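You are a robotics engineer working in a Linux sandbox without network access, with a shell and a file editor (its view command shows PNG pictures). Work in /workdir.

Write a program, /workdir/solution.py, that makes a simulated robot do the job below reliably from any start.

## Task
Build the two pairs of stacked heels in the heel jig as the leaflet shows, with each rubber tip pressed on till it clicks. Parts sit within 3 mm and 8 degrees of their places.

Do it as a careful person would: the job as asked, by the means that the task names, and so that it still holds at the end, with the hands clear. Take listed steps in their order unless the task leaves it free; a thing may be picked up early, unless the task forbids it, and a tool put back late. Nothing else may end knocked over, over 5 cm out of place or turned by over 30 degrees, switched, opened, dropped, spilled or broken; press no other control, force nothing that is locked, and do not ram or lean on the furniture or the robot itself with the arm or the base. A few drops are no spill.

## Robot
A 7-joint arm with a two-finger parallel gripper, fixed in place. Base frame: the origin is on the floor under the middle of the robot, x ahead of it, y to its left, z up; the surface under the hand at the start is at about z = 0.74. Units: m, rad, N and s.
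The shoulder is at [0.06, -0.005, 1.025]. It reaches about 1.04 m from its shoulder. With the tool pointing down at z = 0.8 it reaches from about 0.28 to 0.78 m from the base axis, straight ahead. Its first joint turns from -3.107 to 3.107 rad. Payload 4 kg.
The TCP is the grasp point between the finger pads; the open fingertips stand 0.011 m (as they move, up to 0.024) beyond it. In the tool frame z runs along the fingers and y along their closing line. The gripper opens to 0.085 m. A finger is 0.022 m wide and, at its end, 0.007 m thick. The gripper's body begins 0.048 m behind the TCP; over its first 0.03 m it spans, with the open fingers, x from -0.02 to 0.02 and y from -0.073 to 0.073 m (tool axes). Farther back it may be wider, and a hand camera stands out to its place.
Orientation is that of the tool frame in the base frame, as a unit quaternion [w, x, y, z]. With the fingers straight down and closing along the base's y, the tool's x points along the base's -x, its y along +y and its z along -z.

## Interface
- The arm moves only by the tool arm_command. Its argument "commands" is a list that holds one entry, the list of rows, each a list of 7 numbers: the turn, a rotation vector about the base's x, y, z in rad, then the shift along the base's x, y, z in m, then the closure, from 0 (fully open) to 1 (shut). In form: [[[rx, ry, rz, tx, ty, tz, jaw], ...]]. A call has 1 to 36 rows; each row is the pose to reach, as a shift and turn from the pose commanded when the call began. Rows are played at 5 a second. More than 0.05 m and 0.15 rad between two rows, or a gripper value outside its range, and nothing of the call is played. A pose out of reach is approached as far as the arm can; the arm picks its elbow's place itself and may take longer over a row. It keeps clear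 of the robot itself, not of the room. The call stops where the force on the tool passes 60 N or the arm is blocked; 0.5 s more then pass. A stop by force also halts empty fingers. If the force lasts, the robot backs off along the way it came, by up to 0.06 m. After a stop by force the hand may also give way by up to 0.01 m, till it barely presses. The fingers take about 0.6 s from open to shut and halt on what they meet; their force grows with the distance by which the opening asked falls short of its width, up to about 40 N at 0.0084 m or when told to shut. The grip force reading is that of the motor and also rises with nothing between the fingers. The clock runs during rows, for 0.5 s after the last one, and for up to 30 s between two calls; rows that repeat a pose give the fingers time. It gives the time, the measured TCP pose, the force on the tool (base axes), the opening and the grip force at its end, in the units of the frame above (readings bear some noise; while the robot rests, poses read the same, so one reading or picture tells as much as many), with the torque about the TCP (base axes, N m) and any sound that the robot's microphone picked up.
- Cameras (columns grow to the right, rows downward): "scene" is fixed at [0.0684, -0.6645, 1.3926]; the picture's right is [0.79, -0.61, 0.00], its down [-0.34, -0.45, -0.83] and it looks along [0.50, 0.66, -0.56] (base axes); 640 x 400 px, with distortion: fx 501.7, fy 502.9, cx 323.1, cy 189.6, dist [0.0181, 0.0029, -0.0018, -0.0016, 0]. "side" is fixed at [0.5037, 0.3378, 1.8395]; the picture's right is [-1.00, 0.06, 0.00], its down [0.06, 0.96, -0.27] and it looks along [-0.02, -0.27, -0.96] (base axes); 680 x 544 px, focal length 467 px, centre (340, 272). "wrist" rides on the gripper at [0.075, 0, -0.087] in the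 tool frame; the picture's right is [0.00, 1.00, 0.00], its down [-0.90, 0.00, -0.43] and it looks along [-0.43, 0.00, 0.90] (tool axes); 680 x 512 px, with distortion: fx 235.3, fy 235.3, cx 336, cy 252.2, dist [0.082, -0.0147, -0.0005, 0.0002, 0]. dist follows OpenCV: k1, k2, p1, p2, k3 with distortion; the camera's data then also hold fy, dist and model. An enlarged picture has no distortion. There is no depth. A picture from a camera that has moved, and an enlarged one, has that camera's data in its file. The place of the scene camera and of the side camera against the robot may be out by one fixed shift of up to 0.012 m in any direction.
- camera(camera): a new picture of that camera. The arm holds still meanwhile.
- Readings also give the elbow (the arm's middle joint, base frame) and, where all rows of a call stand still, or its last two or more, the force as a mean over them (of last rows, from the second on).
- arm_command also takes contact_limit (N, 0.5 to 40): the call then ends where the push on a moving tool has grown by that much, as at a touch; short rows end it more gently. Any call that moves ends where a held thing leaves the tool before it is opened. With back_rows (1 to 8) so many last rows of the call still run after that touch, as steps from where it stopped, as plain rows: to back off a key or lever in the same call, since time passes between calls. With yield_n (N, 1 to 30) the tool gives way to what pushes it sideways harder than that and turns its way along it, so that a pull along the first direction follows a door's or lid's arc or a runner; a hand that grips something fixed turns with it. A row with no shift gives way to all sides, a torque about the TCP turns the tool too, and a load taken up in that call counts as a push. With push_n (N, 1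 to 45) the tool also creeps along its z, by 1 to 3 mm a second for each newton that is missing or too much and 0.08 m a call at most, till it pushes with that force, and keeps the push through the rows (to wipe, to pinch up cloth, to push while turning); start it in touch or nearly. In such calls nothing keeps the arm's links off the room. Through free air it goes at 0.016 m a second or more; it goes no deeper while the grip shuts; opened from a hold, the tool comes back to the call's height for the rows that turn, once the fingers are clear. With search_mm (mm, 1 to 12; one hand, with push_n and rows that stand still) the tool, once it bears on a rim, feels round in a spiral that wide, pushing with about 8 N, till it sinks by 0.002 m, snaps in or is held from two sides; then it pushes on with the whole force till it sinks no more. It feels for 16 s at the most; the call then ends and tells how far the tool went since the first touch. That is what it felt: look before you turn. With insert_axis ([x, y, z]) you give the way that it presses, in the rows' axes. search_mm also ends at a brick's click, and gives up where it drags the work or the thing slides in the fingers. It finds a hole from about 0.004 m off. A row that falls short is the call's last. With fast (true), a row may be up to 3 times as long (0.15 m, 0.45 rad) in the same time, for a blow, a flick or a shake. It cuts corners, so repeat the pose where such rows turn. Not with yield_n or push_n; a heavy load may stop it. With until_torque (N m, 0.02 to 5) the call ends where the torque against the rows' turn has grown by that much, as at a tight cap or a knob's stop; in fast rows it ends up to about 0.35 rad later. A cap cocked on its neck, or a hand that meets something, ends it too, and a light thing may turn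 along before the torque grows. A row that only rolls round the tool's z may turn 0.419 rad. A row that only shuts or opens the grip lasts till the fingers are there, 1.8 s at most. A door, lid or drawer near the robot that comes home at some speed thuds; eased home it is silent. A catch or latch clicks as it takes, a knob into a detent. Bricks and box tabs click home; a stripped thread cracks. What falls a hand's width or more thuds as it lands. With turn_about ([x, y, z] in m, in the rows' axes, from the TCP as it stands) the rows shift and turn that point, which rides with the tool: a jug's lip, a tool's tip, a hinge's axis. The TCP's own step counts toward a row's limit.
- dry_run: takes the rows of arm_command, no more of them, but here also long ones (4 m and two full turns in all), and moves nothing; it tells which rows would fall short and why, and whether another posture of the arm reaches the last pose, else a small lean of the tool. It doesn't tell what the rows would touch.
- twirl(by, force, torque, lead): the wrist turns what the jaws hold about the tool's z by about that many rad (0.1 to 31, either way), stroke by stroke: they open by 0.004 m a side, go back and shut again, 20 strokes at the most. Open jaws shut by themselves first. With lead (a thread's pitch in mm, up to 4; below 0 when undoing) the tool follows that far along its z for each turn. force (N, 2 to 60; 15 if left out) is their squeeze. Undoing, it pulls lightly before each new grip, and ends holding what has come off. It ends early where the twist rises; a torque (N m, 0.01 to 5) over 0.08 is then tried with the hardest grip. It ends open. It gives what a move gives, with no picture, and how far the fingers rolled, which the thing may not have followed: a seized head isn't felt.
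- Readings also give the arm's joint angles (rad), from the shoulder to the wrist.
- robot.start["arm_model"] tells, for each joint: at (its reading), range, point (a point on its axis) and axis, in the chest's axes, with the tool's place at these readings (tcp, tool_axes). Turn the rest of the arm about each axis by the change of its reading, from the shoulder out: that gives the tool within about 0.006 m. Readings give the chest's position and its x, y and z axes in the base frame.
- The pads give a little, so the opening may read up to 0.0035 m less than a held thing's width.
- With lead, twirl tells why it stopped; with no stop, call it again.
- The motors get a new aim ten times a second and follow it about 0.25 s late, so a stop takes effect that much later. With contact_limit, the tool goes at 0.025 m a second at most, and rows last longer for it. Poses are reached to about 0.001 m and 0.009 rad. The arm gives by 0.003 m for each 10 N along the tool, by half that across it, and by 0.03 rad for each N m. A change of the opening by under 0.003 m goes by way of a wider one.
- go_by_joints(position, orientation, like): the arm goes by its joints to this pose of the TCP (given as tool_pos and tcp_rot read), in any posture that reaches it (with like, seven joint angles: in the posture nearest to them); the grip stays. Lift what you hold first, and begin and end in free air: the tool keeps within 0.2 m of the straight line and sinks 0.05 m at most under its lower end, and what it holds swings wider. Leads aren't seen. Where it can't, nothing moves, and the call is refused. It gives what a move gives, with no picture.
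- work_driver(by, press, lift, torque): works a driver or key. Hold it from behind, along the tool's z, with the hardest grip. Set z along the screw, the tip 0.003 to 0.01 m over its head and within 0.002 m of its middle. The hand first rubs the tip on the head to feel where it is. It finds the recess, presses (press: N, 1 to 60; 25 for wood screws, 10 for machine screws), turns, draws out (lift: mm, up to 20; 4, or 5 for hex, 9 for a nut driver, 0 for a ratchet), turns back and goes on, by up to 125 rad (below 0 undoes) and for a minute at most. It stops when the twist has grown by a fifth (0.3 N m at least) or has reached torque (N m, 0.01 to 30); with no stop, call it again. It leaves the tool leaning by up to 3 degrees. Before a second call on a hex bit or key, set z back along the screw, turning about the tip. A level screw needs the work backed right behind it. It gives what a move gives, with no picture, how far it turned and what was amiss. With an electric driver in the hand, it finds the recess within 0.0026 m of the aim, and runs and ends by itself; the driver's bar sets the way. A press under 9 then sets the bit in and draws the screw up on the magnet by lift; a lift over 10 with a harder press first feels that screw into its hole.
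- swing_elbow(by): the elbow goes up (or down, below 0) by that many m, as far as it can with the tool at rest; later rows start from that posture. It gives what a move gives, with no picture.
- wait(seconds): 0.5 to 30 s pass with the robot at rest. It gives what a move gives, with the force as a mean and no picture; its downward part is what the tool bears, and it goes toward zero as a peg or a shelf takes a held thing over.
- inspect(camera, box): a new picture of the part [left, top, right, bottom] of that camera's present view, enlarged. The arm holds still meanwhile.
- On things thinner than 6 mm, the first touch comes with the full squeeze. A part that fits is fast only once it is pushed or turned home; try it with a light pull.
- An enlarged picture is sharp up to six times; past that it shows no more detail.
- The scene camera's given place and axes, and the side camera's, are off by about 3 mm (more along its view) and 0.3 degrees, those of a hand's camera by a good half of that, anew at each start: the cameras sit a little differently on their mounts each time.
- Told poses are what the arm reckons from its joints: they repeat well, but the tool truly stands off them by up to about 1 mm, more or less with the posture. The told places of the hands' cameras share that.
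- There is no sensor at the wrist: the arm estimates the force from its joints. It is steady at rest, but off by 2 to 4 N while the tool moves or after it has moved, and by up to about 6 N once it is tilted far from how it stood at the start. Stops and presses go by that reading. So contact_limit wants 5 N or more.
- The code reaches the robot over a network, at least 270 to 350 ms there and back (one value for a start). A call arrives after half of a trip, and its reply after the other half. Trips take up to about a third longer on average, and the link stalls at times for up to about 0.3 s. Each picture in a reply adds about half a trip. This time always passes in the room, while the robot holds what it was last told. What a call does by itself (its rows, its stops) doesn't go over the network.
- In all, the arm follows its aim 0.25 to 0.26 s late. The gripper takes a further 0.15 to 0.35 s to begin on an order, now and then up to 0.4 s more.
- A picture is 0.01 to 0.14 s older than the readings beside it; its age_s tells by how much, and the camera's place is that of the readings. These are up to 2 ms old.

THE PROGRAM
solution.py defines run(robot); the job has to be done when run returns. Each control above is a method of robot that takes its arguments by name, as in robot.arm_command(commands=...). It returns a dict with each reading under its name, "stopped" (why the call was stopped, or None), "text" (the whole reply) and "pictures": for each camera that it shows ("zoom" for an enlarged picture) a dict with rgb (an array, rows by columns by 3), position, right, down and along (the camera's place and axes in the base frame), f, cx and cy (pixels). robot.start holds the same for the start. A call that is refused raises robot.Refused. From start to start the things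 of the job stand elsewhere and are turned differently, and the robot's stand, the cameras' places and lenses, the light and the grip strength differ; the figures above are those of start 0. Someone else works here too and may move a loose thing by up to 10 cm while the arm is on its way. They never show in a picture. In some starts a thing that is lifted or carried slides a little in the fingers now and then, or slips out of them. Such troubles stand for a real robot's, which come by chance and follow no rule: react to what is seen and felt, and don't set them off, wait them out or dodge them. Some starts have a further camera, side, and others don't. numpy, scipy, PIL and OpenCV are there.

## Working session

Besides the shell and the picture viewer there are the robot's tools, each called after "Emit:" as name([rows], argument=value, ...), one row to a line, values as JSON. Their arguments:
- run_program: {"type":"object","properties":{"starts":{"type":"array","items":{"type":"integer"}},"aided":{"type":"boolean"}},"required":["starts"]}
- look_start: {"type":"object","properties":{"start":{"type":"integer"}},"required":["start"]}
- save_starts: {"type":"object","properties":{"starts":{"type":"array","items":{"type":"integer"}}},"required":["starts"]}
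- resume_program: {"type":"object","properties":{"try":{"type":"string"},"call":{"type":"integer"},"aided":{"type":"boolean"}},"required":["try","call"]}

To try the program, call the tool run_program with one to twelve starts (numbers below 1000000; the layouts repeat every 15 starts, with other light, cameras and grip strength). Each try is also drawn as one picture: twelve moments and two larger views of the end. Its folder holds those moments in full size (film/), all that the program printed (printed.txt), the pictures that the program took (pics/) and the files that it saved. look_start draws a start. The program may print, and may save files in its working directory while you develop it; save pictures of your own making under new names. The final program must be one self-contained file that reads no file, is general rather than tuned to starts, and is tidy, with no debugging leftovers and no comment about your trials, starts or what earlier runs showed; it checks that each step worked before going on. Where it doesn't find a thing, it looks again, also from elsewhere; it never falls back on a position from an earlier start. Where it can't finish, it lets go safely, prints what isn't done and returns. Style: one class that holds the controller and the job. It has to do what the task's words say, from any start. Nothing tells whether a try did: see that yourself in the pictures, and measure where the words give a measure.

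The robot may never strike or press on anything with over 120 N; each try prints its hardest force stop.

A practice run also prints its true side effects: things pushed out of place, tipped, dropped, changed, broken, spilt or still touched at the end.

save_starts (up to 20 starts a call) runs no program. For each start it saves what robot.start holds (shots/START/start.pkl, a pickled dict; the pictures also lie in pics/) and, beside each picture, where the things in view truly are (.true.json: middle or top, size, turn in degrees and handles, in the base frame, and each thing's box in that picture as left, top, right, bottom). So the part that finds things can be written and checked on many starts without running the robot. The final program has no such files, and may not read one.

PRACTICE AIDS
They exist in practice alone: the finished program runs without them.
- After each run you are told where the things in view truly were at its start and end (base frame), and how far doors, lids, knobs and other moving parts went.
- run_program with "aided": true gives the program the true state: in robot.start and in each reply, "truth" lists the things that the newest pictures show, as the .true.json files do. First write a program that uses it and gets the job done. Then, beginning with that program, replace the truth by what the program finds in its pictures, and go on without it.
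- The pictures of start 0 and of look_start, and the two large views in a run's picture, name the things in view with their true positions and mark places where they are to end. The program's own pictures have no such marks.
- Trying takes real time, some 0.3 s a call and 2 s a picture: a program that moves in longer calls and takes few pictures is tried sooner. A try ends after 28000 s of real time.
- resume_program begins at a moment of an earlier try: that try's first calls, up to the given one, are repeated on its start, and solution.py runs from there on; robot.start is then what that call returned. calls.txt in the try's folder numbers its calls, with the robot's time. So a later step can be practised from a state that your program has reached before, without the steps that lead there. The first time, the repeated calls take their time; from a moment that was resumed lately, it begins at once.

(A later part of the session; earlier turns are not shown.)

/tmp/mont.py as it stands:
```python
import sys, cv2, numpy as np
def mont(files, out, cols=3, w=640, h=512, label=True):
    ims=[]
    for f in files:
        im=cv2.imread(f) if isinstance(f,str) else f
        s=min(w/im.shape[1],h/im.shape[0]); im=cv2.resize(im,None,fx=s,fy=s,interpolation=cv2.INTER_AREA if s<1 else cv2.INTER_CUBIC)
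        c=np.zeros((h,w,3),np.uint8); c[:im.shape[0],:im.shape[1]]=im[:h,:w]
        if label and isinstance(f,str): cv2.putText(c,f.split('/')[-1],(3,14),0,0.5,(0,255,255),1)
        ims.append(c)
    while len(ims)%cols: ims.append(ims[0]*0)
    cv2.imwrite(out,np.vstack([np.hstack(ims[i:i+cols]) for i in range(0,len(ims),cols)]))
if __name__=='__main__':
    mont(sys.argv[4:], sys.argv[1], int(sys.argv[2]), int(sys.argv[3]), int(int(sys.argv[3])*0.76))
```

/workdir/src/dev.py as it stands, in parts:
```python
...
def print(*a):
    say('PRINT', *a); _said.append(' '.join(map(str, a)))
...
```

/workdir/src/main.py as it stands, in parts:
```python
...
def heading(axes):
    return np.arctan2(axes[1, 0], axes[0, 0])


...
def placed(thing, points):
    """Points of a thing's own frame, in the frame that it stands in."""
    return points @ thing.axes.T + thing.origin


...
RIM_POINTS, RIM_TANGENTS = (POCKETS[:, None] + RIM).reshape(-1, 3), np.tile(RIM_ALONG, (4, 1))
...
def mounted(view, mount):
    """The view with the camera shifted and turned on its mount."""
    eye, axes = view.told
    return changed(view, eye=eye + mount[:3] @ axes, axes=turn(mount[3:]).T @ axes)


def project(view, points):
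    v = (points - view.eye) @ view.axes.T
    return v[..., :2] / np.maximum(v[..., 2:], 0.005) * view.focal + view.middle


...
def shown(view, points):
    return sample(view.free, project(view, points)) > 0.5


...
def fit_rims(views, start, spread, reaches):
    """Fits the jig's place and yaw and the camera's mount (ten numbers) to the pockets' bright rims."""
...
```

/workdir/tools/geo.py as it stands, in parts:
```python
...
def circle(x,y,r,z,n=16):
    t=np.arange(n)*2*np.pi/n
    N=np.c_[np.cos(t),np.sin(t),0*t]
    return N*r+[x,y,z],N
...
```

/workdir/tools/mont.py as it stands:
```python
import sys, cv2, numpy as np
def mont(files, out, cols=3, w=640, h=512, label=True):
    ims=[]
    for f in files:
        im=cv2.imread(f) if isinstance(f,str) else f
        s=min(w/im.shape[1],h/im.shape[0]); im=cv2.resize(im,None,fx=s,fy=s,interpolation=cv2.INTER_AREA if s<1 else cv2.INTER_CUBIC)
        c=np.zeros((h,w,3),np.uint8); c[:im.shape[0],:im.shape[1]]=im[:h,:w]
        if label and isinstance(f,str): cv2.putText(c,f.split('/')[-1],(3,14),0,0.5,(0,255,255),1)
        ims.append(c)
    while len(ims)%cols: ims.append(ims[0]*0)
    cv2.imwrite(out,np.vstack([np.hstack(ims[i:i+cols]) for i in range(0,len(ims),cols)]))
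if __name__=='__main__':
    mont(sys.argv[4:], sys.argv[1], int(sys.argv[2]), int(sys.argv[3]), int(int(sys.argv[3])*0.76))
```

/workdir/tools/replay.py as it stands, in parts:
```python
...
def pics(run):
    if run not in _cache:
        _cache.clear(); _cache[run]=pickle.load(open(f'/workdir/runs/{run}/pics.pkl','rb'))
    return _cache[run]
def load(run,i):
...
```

```bash
cd /workdir && ls runs/018_start43 | head -20; cat tools/replay.py; cat src/dev.py; grep -i "jig" runs/018_start43/*.txt | grep -v "log.txt" | head
```

```text
calls.txt
film
film.png
log.txt
pics
pics.pkl
printed.txt
solution.py
import sys, pickle, cv2, numpy as np
sys.path[:0]=['/workdir/src','/workdir/tools']
import main
from main import *
from mont import mont
np.set_printoptions(precision=4,suppress=True,linewidth=200)
def _back(v):
    if isinstance(v,str) and v.startswith('FORM:'): return getattr(main,v[5:])
    if isinstance(v,Record): return Record(**{k:_back(x) for k,x in vars(v).items()})
    if isinstance(v,list): return [_back(x) for x in v]
    return v
_cache={}
def pics(run):
    if run not in _cache:
        _cache.clear(); _cache[run]=pickle.load(open(f'/workdir/runs/{run}/pics.pkl','rb'))
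    return _cache[run]
def load(run,i):
    e=pics(run)[i]
    b=HeelBuilder.__new__(HeelBuilder)
    vars(b).update({k:_back(v) for k,v in pickle.loads(e['state']).items()})
    if not hasattr(b,'links'): b.links=np.array([0.4208,0.3144,b.hand_length])
    pic=dict(e['pic']); pic['rgb']=cv2.imdecode(pic['rgb'],1)
    b.robot=Record(inspect=lambda **k:dict(pictures=dict(zoom=pic)))
    if 'args' in e: v=b.picture(*e['args'])
    else:
        w=make_view(pic,b.mount,1.15*(pic['position'][2]-0.74))
        v=changed(without(w,placed(b.tool,corners(hand_boxes(b.opening)[:6]))),whole=w)
    return b,v,pic['rgb'][...,::-1].copy(),e
def draw(im,view,part,col=(0,255,0)):
    for u in project(view,part_edges(view,part)[0]): cv2.circle(im,tuple((u*16).round().astype(int)),20,col,-1,cv2.LINE_AA,4)
def short(v):
    return f"[{getattr(v, 'colour', v.form.name)} {centre(v)} yaw {np.degrees(heading(v.axes)):.1f} z {v.axes[:, 2].round(2)} sc {getattr(v, 'score', 0):.2f} sh {getattr(v, 'share', 0):.2f} me {getattr(v, 'merit', 0):.2f}]"
def true_part(t,z):
    c=t['name'].split()[0]; f=FORMS[c]; a=spin(np.radians(t['yaw']))
    return Record(form=f,colour=c,axes=a,origin=np.r_[t['centre'][:2],z]-a@(f.centre*[1,1,0]))


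# ======== development tail ========
import pickle, time, traceback, functools
DROPS = 0.0
_log = open('log.txt', 'w')
np.set_printoptions(precision=4, suppress=True, linewidth=200)
def say(*a):
    _log.write(' '.join(map(str, a)) + '\n'); _log.flush()
_print = print
_said = []
def print(*a):
    say('PRINT', *a); _said.append(' '.join(map(str, a)))
_pics = []
class _Spy:
    def __init__(s, robot):
        s.r = robot; s.start = robot.start; s.Refused = robot.Refused; s.n = 0; s.t = 0; s.job = None; s.args = None
        s.rng = np.random.default_rng(int(robot.start['pictures']['wrist']['rgb'].sum())); s.armed = False; s.drops = 0
    def drop(s, kw):
        j = s.job; rows = kw['commands'][0]
        P = np.array([j.tool.origin + r[3:6] for r in rows]); x, y, z = local(j.jig, P).T
        others = np.array([p.origin[:2] for p in j.loose] + [[0, 0]])
        w = 0.15 + 4 * ((abs(x) < 0.21) & (y > -0.07)) + 2 * (np.linalg.norm(P[:, None, :2] - others, axis=2).min(1) < 0.04)
        w[:3] = 0
        if len(rows) < 5 or (len(rows) == 23 and s.rng.random() < 0.6): return None
        i = max(s.rng.choice(len(rows), p=w / w.sum()) - 1, 1)
        rows = [r[:6] + [1.0 if k < i else 0.1] for k, r in enumerate((rows + [rows[-1]] * 3)[:i + 3])]
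        r = s.r.arm_command(commands=[rows]); s.armed = False; s.drops += 1
        say('DROP', name(j.held), 'near', P[min(i + 1, len(P) - 1)], 'jig frame', local(j.jig, P[min(i + 1, len(P) - 1)]))
        r = s.r.arm_command(commands=[[[0, 0, 0, 0, 0, 0.01, 0.1]] * 2]); r['stopped'] = 'the held thing left the tool (simulated)'
        return r
    def __getattr__(s, name):
        def call(**kw):
            r = s.drop(kw) if s.armed and name == 'arm_command' and s.job.held and len(kw) == 1 else None
            r = r or getattr(s.r, name)(**kw); s.n += 1
            s.t = r.get('clock', s.t)
            if name == 'inspect':
                pic = dict(r['pictures']['zoom']); pic['rgb'] = cv2.imencode('.jpg', pic['rgb'], [cv2.IMWRITE_JPEG_QUALITY, 97])[1]
                j = s.job
                _pics.append(dict(n=s.n, pic=pic, truth=r.get('truth'), args=s.args, where=[f.name for f in traceback.extract_stack() if f.name not in ('g', 'call', 'picture', '<genexpr>')][-4:],
                                  state=pickle.dumps({k: _plain(v) for k, v in vars(j).items() if k != 'robot'})))
                say(f'#{s.n} t={s.t:.1f} picture {len(_pics)-1}')
            elif 'tool_pos' in r:
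                c = kw.get('commands')
                say(f'#{s.n} t={s.t:.1f}', name, (len(c[0]), np.round(c[0][-1], 4).tolist()) if c else '', {k: v for k, v in kw.items() if k != 'commands' and c}, 'p', r['tool_pos'], 'F', r['force'],
                    'w', r['grip_width'], r['grip_force'], 'q', np.round(r['joint angles'], 2).tolist(), ('HEARD ' + str(r['heard'])) if r.get('heard') else '', ('STOP ' + r['stopped']) if r['stopped'] else '')
            return r
        return call
def _plain(v):
    if isinstance(v, Record):
        if hasattr(v, 'foot'): return 'FORM:' + [k for k, f in dict(CORE=CORE, LOWER=LOWER, UPPER=UPPER, TIP=TIP).items() if f is v][0]
        return Record(**{k: _plain(x) for k, x in vars(v).items() if k not in ('image', 'sharp', 'soft', 'free')})
    if isinstance(v, list): return [_plain(x) for x in v]
    return v
def _short(v):
    if isinstance(v, Record):
        if hasattr(v, 'part'): return f'grasp[{_short(v.part)} ang {np.degrees(v.angle):.0f} tilt {np.degrees(v.tilt):.0f} m {v.margin} w {v.held.width:.4f} pose {v.pose}]'
        if hasattr(v, 'origin'):
            return f"[{getattr(v, 'colour', '')} {v.origin} yaw {np.degrees(heading(v.axes)):.1f} z {v.axes[:, 2].round(3)} sc {getattr(v, 'score', 0):.2f} sh {getattr(v, 'share', 0):.2f} me {getattr(v, 'merit', 0):.2f}]"
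        return 'rec'
    if isinstance(v, list): return f'list{len(v)}'
    return str(v).replace('\n', '')
def _wrap(name, after=None, before=None):
    if not hasattr(HeelBuilder, name): return
    f = getattr(HeelBuilder, name)
    def g(self, *a, **k):
        if before: before(self, *a)
        else: say('>>', name, *map(_short, a))
        t = time.process_time()
        r = f(self, *a, **k)
        if after: say('<<', name, f'cpu {time.process_time() - t:.1f}', after(self, r))
        return r
    setattr(HeelBuilder, name, g)
_wrap('picture', None, lambda s, *a: setattr(s.robot, 'args', a))
_wrap('fit', None, lambda s, *a: setattr(s.robot, 'armed', s.setbacks < 2 and s.robot.rng.random() < DROPS))
_wrap('insert', None, lambda s, *a: setattr(s.robot, 'armed', False))
_wrap('find_jig', lambda s, r: (_short(s.jig), _short(s.leaflet)))
_wrap('calibrate', lambda s, r: (_short(s.jig), s.mount * 1000))
_wrap('survey', lambda s, r: f'front {s.front} wall {s.wall} n {len(s.loose)}\n   ' + '\n   '.join(map(_short, s.loose)))
_wrap('scan', lambda s, r: (len(s.loose), s.missing()))
_wrap('pick', lambda s, r: _short(s.held))
_wrap('check_hold', lambda s, r: _short(s.held))
for _n in ('fit', 'set_aside', 'seek', 'find_fallen', 'best_fallen', 'take_in', 'confirm', 'back_off', 'unwind'): _wrap(_n, lambda s, r: _short(r))
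_work = HeelBuilder.work
def _mischief(j):
    j.calibrate(); j.survey()
    for kind in ('lift', 'tip', 'core'):
        try:
            parts = sorted([p for p in j.loose if p.form.name == kind], key=lambda p: abs(np.hypot(*p.origin[:2]) - 0.55))
            for p in parts:
                obs = j.obstacles(p)
                G = [j.grasp(p, a, np.radians(49 if kind == 'core' else -42), 0.008) for a in np.arange(4) * np.pi / 2]
                G = [g for g in G if j.grasp_room(g, obs, 0.015) > 0.004 and j.route(g.hover, g.opening)]
                if G: break
            else: continue
            say('MISCHIEF', kind); j.confirm = lambda p: p; j.pick(G[0]); del j.confirm
            h = j.held; c = centre(h); a = h.axes @ turn([0, np.pi, 0]) if kind != 'core' else turn([0, np.radians(100), 0]) @ h.axes
            j.held = changed(h, axes=a, origin=c - a @ h.form.centre)
            j.set_aside(); j.lost = changed(j.lost or j.loose.pop(), fell=True); j.back_off(); j.seek()
            while (j.held or j.lost or not all(map(j.lies_flat, j.loose))) and j.setbacks < 8:
                try:
                    j.set_aside() if j.held else j.seek() if j.lost else j.handle_part()
                except (RuntimeError, j.robot.Refused) as e:
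                    print('Setback', e); j.setbacks += 1; j.back_off()
            say('MISCHIEF done', kind, j.setbacks, j.missing()); _print(kind, j.setbacks, j.missing(), end='; ')
            j.setbacks = 0
        except (RuntimeError, j.robot.Refused) as e:
            print('mischief', e); j.back_off(); vars(j).pop('confirm', None)
            if j.held: j.set_aside()
            if j.lost: j.back_off(); j.seek()
if DROPS < 0: HeelBuilder.work = _mischief
_fr = fit_rims
def fit_rims(views, start, spread, reaches):
    x, share = _fr(views, start, spread, reaches); say('   rims', (x - start)[:4] * 1000, round(share, 2)); return x, share
def run(robot):
    spy = _Spy(robot)
    job = spy.job = HeelBuilder(spy)
    try:
        job.build()
    except Exception:
        say(traceback.format_exc()); _print('CRASH', traceback.format_exc()[-70:])
    finally:
        say('END t', spy.t, 'calls', spy.n)
        _print('stacks', [len(s) for s in job.stacks], 'drops', spy.drops, 'said', len(_said), _said[-1][:50] if _said else '')
        pickle.dump(_pics, open('pics.pkl', 'wb'))
```

```bash
cd /workdir && cat > /tmp/j1.py <<'E'
import sys; sys.path[:0]=['/workdir/tools']
from replay import *
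run='018_start43'
P=pics(run)
for i,e in enumerate(P):
    t=e.get('truth') or []
    j=[x for x in t if 'jig' in x['name']]
    if j and (i<3 or 18<i<36): print(i,e['n'],e['where'][-2:],j[0].get('centre'),j[0].get('yaw'), j[0].get('top'))
ims=[]
for i in (21,28,30,32):
    b,v,im,e=load(run,i)
    for u in project(v,placed(b.jig,RIM_POINTS)): cv2.circle(im,tuple((u*16).round().astype(int)),20,(0,0,255),-1,cv2.LINE_AA,4)
    ims.append(cv2.resize(im,(800,600)))
cv2.imwrite('/tmp/j1.png',np.vstack([np.hstack(ims[:2]),np.hstack(ims[2:])]))
print([x['name'] for x in P[32]['truth']]); print(P[32]['truth'][:3])
E
OMP_NUM_THREADS=1 python3 /tmp/j1.py
```

```text
['red heel core', 'cream heel lift', 'brown heel lift', 'red heel core', 'cream heel lift', 'brown heel lift', 'black heel core', 'orange heel lift', 'grey heel lift', 'black heel core', 'orange heel lift', 'grey heel lift', 'rubber heel tip', 'rubber heel tip', 'rubber heel tip', 'rubber heel tip']
[{'name': 'red heel core', 'centre': [0.58, 0.08, 0.798], 'size': [0.054, 0.056, 0.055], 'yaw': -90.0, 'tilt': 0, 'foot_top_z': [0.771, 0.826]}, {'name': 'cream heel lift', 'centre': [0.505, 0.005, 0.744], 'size': [0.047, 0.049, 0.009], 'yaw': -69.0, 'tilt': 0, 'foot_top_z': [0.74, 0.749]}, {'name': 'brown heel lift', 'centre': [0.437, -0.072, 0.744], 'size': [0.045, 0.047, 0.009], 'yaw': -161.0, 'tilt': 0, 'foot_top_z': [0.74, 0.749]}]
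```

View /tmp/j1.png

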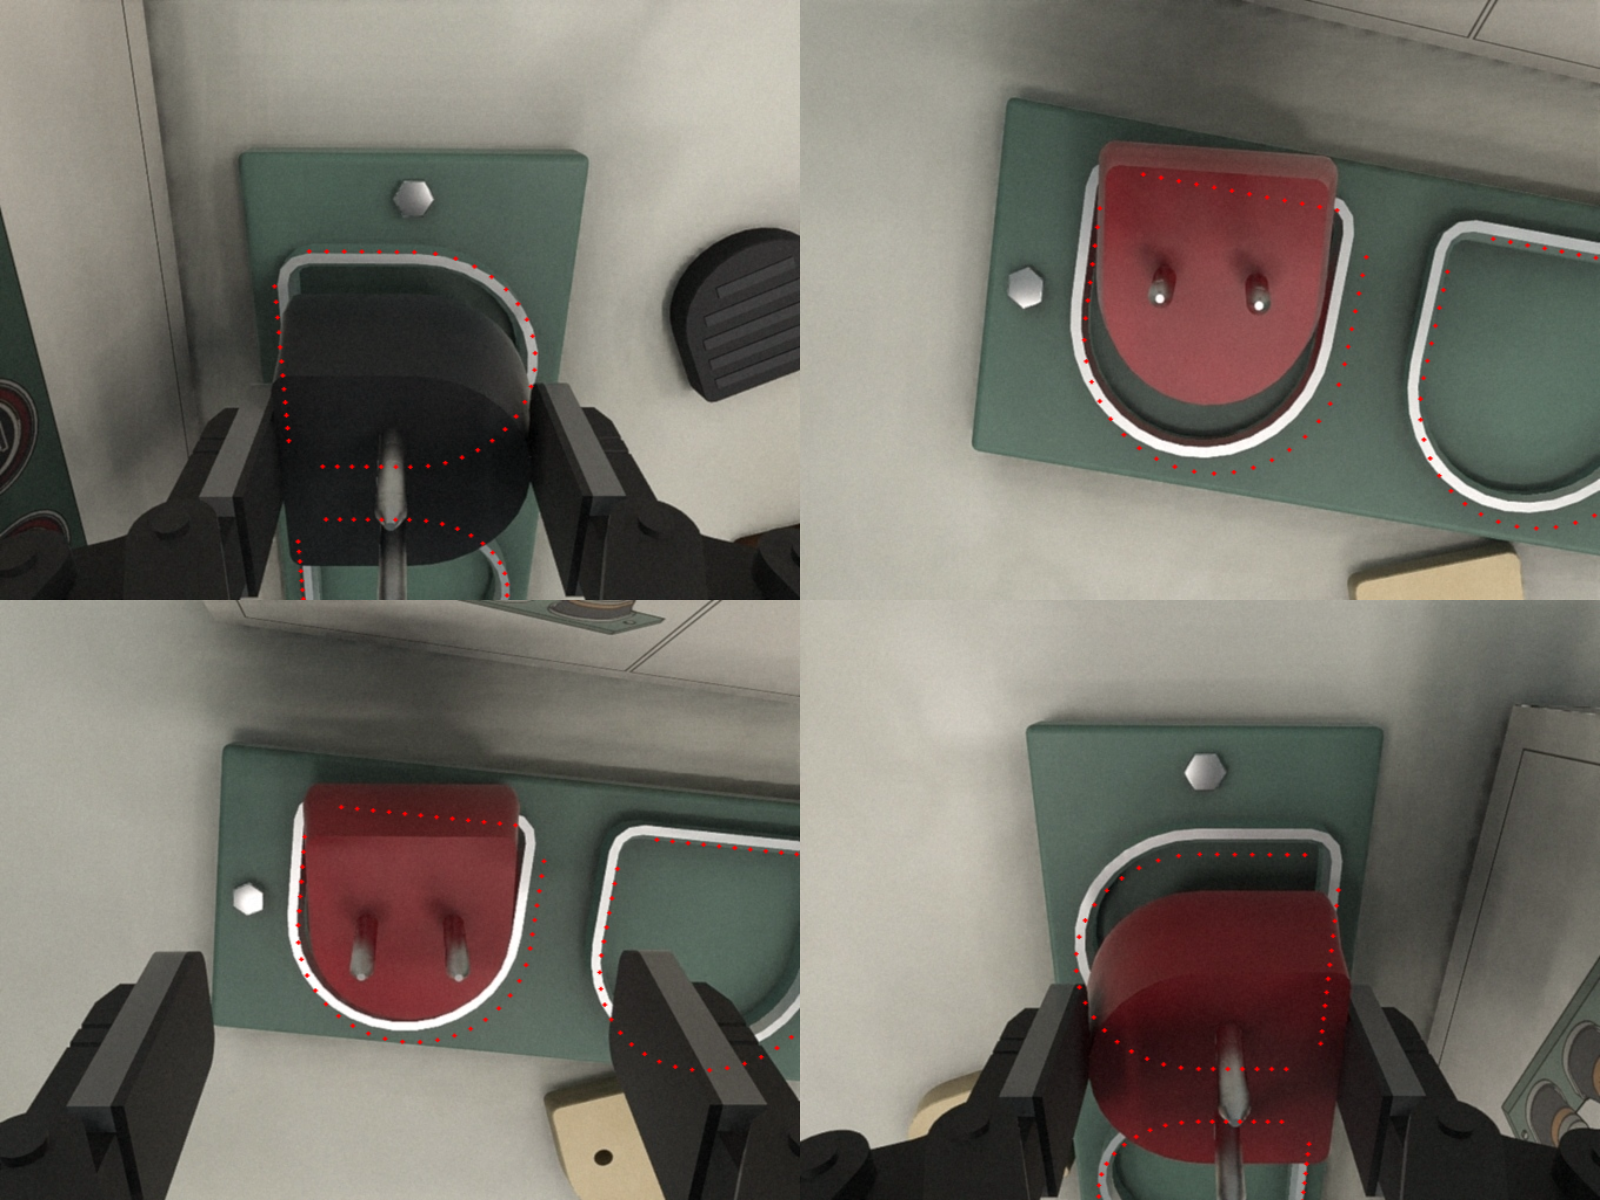

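```bash
cd /workdir && sed -n 1,124p runs/018_start43/log.txt | cut -c1-230 | grep -v "arm_command" ; cat > /tmp/j2.py <<'E'
import sys; sys.path[:0]=['/workdir/tools']
from replay import *
run='018_start43'
b,_,_,_=load(run,32)
jig,mount=b.jig,b.mount
for i in range(0,40):
    b,v,im,e=load(run,i)
    v=mounted(v,mount)
    n=shown(v,placed(jig,RIM_POINTS)).sum()
    if n<20: continue
    x0=np.r_[jig.origin,heading(jig.axes),mount]
    x,sh=fit_rims([v],x0,[0.01,0.01,0,0.05]+[0]*6,(7,5,4,3,2,1,1))
    print(i,e['n'],e['where'][-1],n,((x-x0)[:4]*1000).round(1),round(sh,2))
E
OMP_NUM_THREADS=1 python3 /tmp/j2.py
```

```text
>> find_jig
#1 t=7.9 go_by_joints  {} p [0.4598, 0.0001, 1.1001] F [0.5, 2.6, 0.8] w 0.0851 0.0 q [-0.27, -0.13, -0.23, 1.92, -0.06, 0.84, 0.07]  
#2 t=7.9 picture 0
   rims [2.4935 1.0242 6.2195 0.0459] 0.95
<< find_jig cpu 1.7 ('[ [ 0.5875 -0.041   0.7462] yaw -90.0 z [0. 0. 1.] sc 0.00 sh 0.00 me 0.00]', '[ [ 0.6485 -0.068   0.7462] yaw -91.7 z [0. 0. 1.] sc 0.31 sh 0.00 me 0.00]')
>> calibrate
#4 t=15.2 picture 1
#6 t=17.9 picture 2
#8 t=20.7 picture 3
   rims [-2.595  -3.3411 -3.6055 30.3238] 0.52
#11 t=29.0 picture 4
#13 t=31.6 picture 5
#15 t=34.3 picture 6
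   rims [ -0.5034   0.5487  -1.3827 -30.1853] 0.65
   rims [-0.0046 -0.0172 -0.      0.0263] 0.61
<< calibrate cpu 0.6 ('[ [ 0.5844 -0.0438  0.7397] yaw -90.0 z [0. 0. 1.] sc 0.00 sh 0.00 me 0.00]', array([-1.0591, -0.5959,  2.0356, -0.4504, -0.9576, -0.6454]))
>> survey
#22 t=49.0 picture 7
#24 t=52.2 picture 8
#26 t=55.6 picture 9
#28 t=59.2 picture 10
#30 t=62.7 picture 11
>> scan rec
<< scan cpu 1.2 (3, ['red', 'black', 'cream', 'orange', 'brown', 'grey', 'rubber'])
>> scan rec
<< scan cpu 2.2 (9, ['red', 'black', 'cream', 'orange', 'grey', 'rubber'])
>> scan rec
<< scan cpu 2.5 (11, ['red', 'black', 'cream', 'orange', 'grey'])
>> scan rec
<< scan cpu 1.9 (14, ['red', 'grey'])
>> scan rec
<< scan cpu 1.5 (16, [])
<< survey cpu 9.7 front -0.22499999999999987 wall 0.20400000000000007 n 16
   [grey [0.6304 0.2672 0.7397] yaw -87.9 z [0. 0. 1.] sc 0.79 sh 0.76 me 0.00]
   [brown [0.6365 0.3825 0.7397] yaw -100.3 z [0. 0. 1.] sc 0.87 sh 0.73 me 0.00]
   [red [0.5627 0.2116 0.7397] yaw -87.8 z [-0.  0.  1.] sc 0.82 sh 0.87 me 0.00]
   [orange [0.429  0.2947 0.7397] yaw 162.9 z [-0.  0.  1.] sc 0.94 sh 0.94 me 0.00]
   [black [0.5031 0.1315 0.7397] yaw 80.0 z [-0. -0.  1.] sc 0.74 sh 0.78 me 0.00]
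   [cream [0.5118 0.0057 0.7397] yaw -68.1 z [-0. -0.  1.] sc 0.81 sh 0.70 me 0.00]
   [rubber [0.4251 0.1055 0.7397] yaw -104.8 z [-0.  0.  1.] sc 0.89 sh 0.96 me 0.00]
   [rubber [0.405  0.0406 0.7397] yaw -8.7 z [-0.  0.  1.] sc 0.91 sh 0.97 me 0.00]
   [brown [ 0.4414 -0.0748  0.7397] yaw -160.4 z [-0.  0.  1.] sc 0.92 sh 0.94 me 0.00]
   [cream [ 0.4622 -0.3047  0.7397] yaw 95.5 z [0. 0. 1.] sc 0.82 sh 0.72 me 0.00]
   [rubber [ 0.4165 -0.2346  0.7397] yaw 170.9 z [-0.  0.  1.] sc 0.86 sh 0.96 me 0.00]
   [rubber [ 0.4862 -0.1781  0.7397] yaw 26.7 z [-0.  0.  1.] sc 0.91 sh 0.94 me 0.00]
   [grey [ 0.7157 -0.3434  0.7397] yaw 128.8 z [-0. -0.  1.] sc 0.72 sh 0.62 me 0.00]
   [red [ 0.6735 -0.4857  0.7397] yaw -89.4 z [-0.  0.  1.] sc 0.84 sh 0.85 me 0.00]
   [black [ 0.549  -0.3866  0.7397] yaw -8.2 z [-0. -0.  1.] sc 0.85 sh 0.88 me 0.00]
   [orange [ 0.444  -0.5051  0.7397] yaw -60.9 z [-0. -0.  1.] sc 0.96 sh 0.87 me 0.00]
>> pick grasp[[black [0.5031 0.1315 0.7397] yaw 80.0 z [-0. -0.  1.] sc 0.74 sh 0.78 me 0.00] ang 0 tilt 0 m 0.008 w 0.0525 pose [ 0.5063  0.1309  0.7762  1.3958 -0.      0.    ]]
>> confirm [black [0.5031 0.1315 0.7397] yaw 80.0 z [-0. -0.  1.] sc 0.74 sh 0.78 me 0.00]
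#32 t=78.4 picture 12
>> scan rec
<< scan cpu 1.2 (16, [])
<< confirm cpu 1.3 [black [0.5008 0.1347 0.7397] yaw 79.9 z [0. 0. 1.] sc 0.82 sh 0.72 me 0.00]
<< pick cpu 1.3 [black [-0.0004 -0.0032  0.0364] yaw 0.2 z [-0.003 -0.005 -1.   ] sc 0.82 sh 0.72 me 0.00]
>> fit 2
DROP black core near [ 0.581  -0.0866  0.807 ] jig frame [ 0.0428 -0.0034  0.0673]
PRINT Setback: the black core slipped out of the fingers
>> back_off
<< back_off cpu 0.0 None
>> seek
>> find_fallen black [ 0.5848 -0.086   0.7807]
#41 t=102.5 picture 13
#43 t=105.9 picture 14
#45 t=109.2 picture 15
>> best_fallen list3 black [[ 0.6088 -0.083   0.7427] [ 0.5668 -0.083   0.7457] [ 0.4978 -0.173   0.7427] [ 0.4258 -0.227   0.7427] [ 0.6268 -0.149   0.7487]]
<< best_fallen cpu 11.6 [black [ 0.5869 -0.0821  0.7502] yaw -89.1 z [ 0.023 -0.028  0.999] sc 0.79 sh 0.59 me 0.79]
#47 t=124.8 picture 16
#49 t=128.1 picture 17
#51 t=131.8 picture 18
>> best_fallen list3 black list2
<< best_fallen cpu 5.2 [black [ 0.5869 -0.0825  0.7503] yaw -89.3 z [ 0.017 -0.021  1.   ] sc 0.83 sh 0.63 me 0.83]
>> take_in [black [ 0.5869 -0.0825  0.7503] yaw -89.3 z [ 0.017 -0.021  1.   ] sc 0.83 sh 0.63 me 0.83]
<< take_in cpu 0.0 None
>> scan rec
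<< scan cpu 1.1 (16, [])
>> scan rec
<< scan cpu 2.0 (16, [])
>> scan rec
<< scan cpu 1.9 (16, [])
<< find_fallen cpu 25.1 None
<< seek cpu 25.1 None
>> pick grasp[[black [ 0.5869 -0.0825  0.7503] yaw -89.3 z [ 0.017 -0.021  1.   ] sc 0.83 sh 0.63 me 0.83] ang 0 tilt 0 m 0.008 w 0.0525 pose [ 0.5843 -0.0833  0.7868 -1.5586 -0.0169 -0.0212]]
>> confirm [black [ 0.5869 -0.0825  0.7503] yaw -89.3 z [ 0.017 -0.021  1.   ] sc 0.83 sh 0.63 me 0.83]
#53 t=149.3 picture 19
<< confirm cpu 0.1 [black [ 0.5872 -0.0849  0.7499] yaw -90.2 z [0.036 0.019 0.999] sc 0.38 sh 0.43 me 0.83]
<< pick cpu 0.1 [black [ 0.0002 -0.0032  0.0371] yaw -0.3 z [-0.002  0.009 -1.   ] sc 0.38 sh 0.43 me 0.83]
>> set_aside
0 2 find_jig 180 [3.9 3.8 0.  1.3] 0.89
1 4 calibrate 90 [-0.  -0.2 -0.   0.1] 1.0
2 6 calibrate 90 [ 0.  -0.  -0.   0.2] 1.0
3 8 calibrate 90 [-0.   0.2 -0.   0.2] 1.0
4 11 calibrate 100 [-0.1  7.  -0.  -0.4] 1.0
5 13 calibrate 98 [ 0.   6.8 -0.  -0.4] 1.0
6 15 calibrate 90 [ 0.  -0.1 -0.  -0.4] 0.35
8 24 look_at 44 [ 3.1  5.7  0.  -1.3] 1.0
9 26 look_at 159 [ 3.6  3.7  0.  -0.1] 1.0
10 28 look_at 63 [2.7 2.  0.  1.2] 0.99
13 41 look_at 170 [ 3.1  2.6  0.  -0.6] 0.89
14 43 look_at 180 [3.5 3.2 0.  0.2] 1.0
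15 45 look_at 170 [ 3.4  3.7 -0.  -0.2] 0.83
16 47 look_at 78 [ 3.   2.6 -0.   0.3] 0.8
17 49 look_at 99 [ 3.3  3.  -0.   0.3] 1.0
18 51 look_at 86 [ 3.4  3.6 -0.   0.7] 0.88
19 53 confirm 98 [-0.1  0.2 -0.   0.1] 0.88
21 68 insert 51 [-0.9  0.4  0.   1.5] 0.5
22 74 fit 77 [-0.7  0.3 -0.   0.8] 0.85
24 85 look_at 125 [3.4 3.5 0.  0.6] 0.83
25 87 look_at 139 [ 3.6  4.2 -0.   1.4] 0.91
26 89 look_at 132 [ 3.   5.4 -0.  -0.9] 0.75
27 91 look_at 63 [ 3.2  3.2 -0.   0.3] 0.73
28 93 look_at 72 [ 3.5  4.  -0.   0.4] 0.88
29 95 look_at 61 [ 3.   4.8 -0.  -3.6] 0.72
30 97 confirm 66 [3.8 3.  0.  3.6] 0.85
32 112 insert 50 [ 2.1  1.  -0.  12.2] 0.28
33 117 insert 50 [ 0.4  0.7  0.  -3.5] 0.2
34 122 insert 48 [ -1.1   2.7  -0.  -10. ] 0.29
36 138 insert 51 [ 1.9  0.1  0.  10.1] 0.17
37 143 insert 51 [ 3.3  1.4 -0.  21. ] 0.23
38 148 insert 51 [ 4.4  1.3  0.  27.6] 0.3
```

```bash
cd /workdir && for f in runs/*/log.txt; do a=$(awk '/>> calibrate/{p=1} /<< calibrate/{print; exit} p&&/rims/{printf "%s ", $NF}' $f | sed 's/<< calibrate.*array//'); b=$(grep -m1 "rims" $f); [ -n "$a" ] && echo "$(basename $(dirname $f)) $a | $b"; done | awk '{k=$1; sub(/^[0-9]+_/,"",k); L[k]=$0} END{for(k in L) print L[k]}' | sort -t t -k3 -n | cut -c1-200; ls runs/*/pics.pkl | wc -l; du -sh runs
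```

```text
013_start0 1.0 1.0 0.99 ([ 0.279 ,  1.2837, -0.7033, -0.2951, -0.6294, -1.7159])) |    rims [ 4.9703 -1.4046  2.4438 -0.8299] 0.92
012_start1 1.0 0.99 0.93 ([ 1.2672, -0.0641,  1.3757,  0.7571, -3.9442, -2.6173])) |    rims [ 1.8343  0.1248  3.0089 -1.6721] 0.99
013_start2 1.0 0.99 0.94 ([ 0.5943, -0.1055, -0.6215,  2.4962,  2.0931, -6.9482])) |    rims [ 2.7565  1.3786  1.8169 -6.577 ] 0.94
011_start3 0.99 0.67 0.97 ([ 0.9151, -2.6114, -3.1861, -1.9508, -3.2423, -2.7852])) |    rims [ 2.1062  1.3153 -0.6292 -0.0222] 0.92
012_start4 0.95 0.97 0.93 ([-0.31  ,  1.141 , -2.0113, -1.4953,  2.6636,  1.2619])) |    rims [ 1.077   0.059   2.3219 -0.6893] 0.77
013_start5 0.95 0.97 0.95 ([-0.2391, -1.621 , -0.4857, -3.858 ,  3.181 ,  0.2839])) |    rims [ 1.2956 -0.3017  3.0824 -1.5761] 0.94
012_start6 1.0 0.99 0.93 ([ 1.8054, -0.0559,  1.8023, -0.2885, -2.7398,  0.3222])) |    rims [ 0.0945 -0.6787  5.6646  1.5653] 0.88
013_start7 1.0 0.99 0.98 ([-1.5881, -1.6354,  1.8749, -0.8118, -2.7032, -0.2615])) |    rims [ 1.0314 -1.3205  5.1741  1.676 ] 0.96
012_start8 1.0 0.98 0.95 ([ 0.3334,  1.4224, -0.6769,  1.8443,  1.1424,  0.1263])) |    rims [ 0.2605 -0.3774  2.8108 -2.8768] 0.9
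013_start9 0.93 0.96 0.93 ([ 1.8896, -0.8406, -0.6783,  1.069 , -6.2293,  0.928 ])) |    rims [ 3.0699 -0.6173  2.5833  2.0538] 0.91
012_start10 1.0 1.0 0.97 ([-0.4585,  1.1946,  2.4003,  1.5711,  3.0058,  0.2207])) |    rims [ 0.804  -1.1845  5.8687  1.6592] 0.88
011_start11 0.95 0.95 0.89 ([-3.2909,  0.1977,  1.0515, -0.4171,  8.182 ,  1.3639])) |    rims [-1.3373  0.6523  6.0603 -0.9175] 0.8
013_start12 0.98 0.95 0.92 ([ 1.7193,  0.1045, -0.2272, -1.3922, -1.998 , -4.5134])) |    rims [ 2.1155  0.5449  3.4122 -0.6986] 0.88
009_start13 1.0 0.99 0.95 ([-1.2839,  0.1652, -2.4463,  0.7708,  3.3105,  6.4293])) |    rims [0.7538 0.1684 0.0288 3.5515] 0.98
012_start14 0.99 0.99 0.99 ([ 1.0997, -0.0775,  3.8073, -1.6945,  1.2741, -1.3116])) |    rims [-0.7435  1.374   7.1233 -0.8046] 0.95
015_start15 1.0 1.0 1.0 ([ 1.9496, -0.6207, -3.3322,  3.1469,  0.1894,  0.3294])) |    rims [ 3.1529  1.4071 -1.0444 -0.7044] 0.99
015_start18 1.0 1.0 1.0 ([-1.5199, -1.0769,  0.8585, -0.5325, -2.4704,  1.8483])) |    rims [ -1.3747   0.3442   3.3389 -17.4204] 0.99
015_start22 0.79 0.87 0.77 ([-0.9527, -1.3905, -1.9974,  0.6107,  1.0394, -2.3661])) |    rims [ 3.384   1.6107 -0.8752 -3.2052] 0.97
015_start24 1.0 0.99 0.98 ([-1.4718, -0.1288, -1.4134, -0.1038,  7.0408, -1.8531])) |    rims [ 3.288  -0.0183  0.3167 -5.4776] 0.99
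015_start26 1.0 0.95 0.91 ([-1.4938, -1.0251, -1.0522, -1.9561,  5.9567,  3.2814])) |    rims [3.6071 0.1203 2.5413 0.7925] 0.92
015_start27 0.97 0.94 0.88 ([ 0.0664, -1.3781, -2.2542,  3.2523,  4.8681, -0.9018])) |    rims [ 2.4096  0.4287 -0.2888 -0.9651] 0.98
016_start30 0.97 0.98 0.94 ([-0.5165,  0.8289, -1.0182,  0.7832,  3.1187,  2.6022])) |    rims [0.8351 1.8226 0.8275 4.1549] 0.99
016_start31 1.0 0.99 0.96 ([ 0.0665,  1.0387,  0.7049,  3.0728, -9.1537, -1.3333])) |    rims [ 0.0539  0.1481  2.568  -0.3246] 0.99
016_start32 0.98 0.97 0.95 ([ 3.4056,  0.4183, -1.4416,  0.97  , -6.6962, -4.3469])) |    rims [ 3.6378 -0.6342 -0.4785 -0.2532] 0.99
016_start33 0.93 0.96 0.95 ([-0.1902, -1.287 ,  0.089 ,  2.0105, -5.1618,  1.8497])) |    rims [ 0.5749 -0.3304  2.5619  5.5463] 0.94
016_start34 0.38 0.68 0.95 ([ 0.0482,  0.7218,  1.6244, -3.1431,  6.8943,  1.3386])) |    rims [1.875  0.6805 4.7129 0.8707] 0.95
016_start35 0.96 0.95 0.88 ([-0.0667,  1.387 , -1.5911,  0.1279, -1.4261, -1.1851])) |    rims [ 1.793  -1.0053  1.3085  2.6437] 0.97
016_start36 1.0 0.99 0.99 ([ 0.7507, -0.9944, -2.3512, -1.4974, -0.9685,  0.1587])) |    rims [ 1.849  -1.2465  1.4026  0.0064] 0.94
016_start37 0.99 0.99 0.96 ([ 2.6269,  0.0961,  1.1153,  0.8444, -4.4341,  0.3556])) |    rims [ 0.4051 -0.5432  3.8657  3.359 ] 0.87
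016_start38 1.0 0.99 0.97 ([-1.3022,  0.0914,  0.6625,  2.0395,  0.0555, -1.2731])) |    rims [ 1.8994  0.0706  2.5638 -1.5998] 0.99
016_start39 0.93 0.96 0.92 ([-1.0273, -0.0906,  2.2855, -1.3114, -0.345 , -1.8646])) |    rims [ 1.2128  0.0246  6.4837 -0.2023] 0.87
018_start40 0.99 0.99 0.96 ([ 0.0634, -0.5492,  0.1967,  0.0439, -6.0944,  1.9038])) |    rims [ 3.5506 -1.046   2.2466  3.8329] 0.99
018_start41 0.91 0.92 0.9 ([-0.489 , -0.9195, -0.708 ,  0.1744,  5.014 ,  1.1563])) |    rims [ 2.802   2.1368  1.4394 -1.129 ] 0.92
018_start42 0.89 0.92 0.88 ([ 0.4432, -0.8621, -2.3321, -0.4829, -5.1347, -3.5244])) |    rims [ 0.9252  2.9817 -0.4979 -0.1614] 0.99
018_start43 0.52 0.65 0.61 ([-1.0591, -0.5959,  2.0356, -0.4504, -0.9576, -0.6454])) |    rims [2.4935 1.0242 6.2195 0.0459] 0.95
018_start44 0.96 0.98 0.97 ([ 0.8148,  0.0925,  0.5228, -3.8254, -3.4575,  0.5156])) |    rims [1.1308 0.5411 3.6421 1.7405] 0.95
018_start46 1.0 1.0 1.0 ([ 0.0425,  1.2748,  1.5012,  0.606 ,  4.054 , -0.658 ])) |    rims [ 0.9161 -1.2819  4.3251 -0.7007] 0.99
018_start48 0.99 0.94 0.89 ([ 0.6065, -0.9028, -1.2291,  1.1936,  0.5088, -0.1871])) |    rims [-0.0908 -1.3669  2.4818  0.2723] 0.76
018_start49 1.0 1.0 0.99 ([-1.4597,  0.7135, -1.0377,  2.346 ,  1.4936,  2.1339])) |    rims [ 2.7801 -1.3035  2.2473  2.1798] 0.94
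018_start50 1.0 0.96 0.92 ([ 1.7387,  0.7345, -5.2193, -1.5844,  0.95  , -1.2965])) |    rims [ 0.0885  1.7035 -2.7265  0.4795] 1.0
69
3.9G	runs
```

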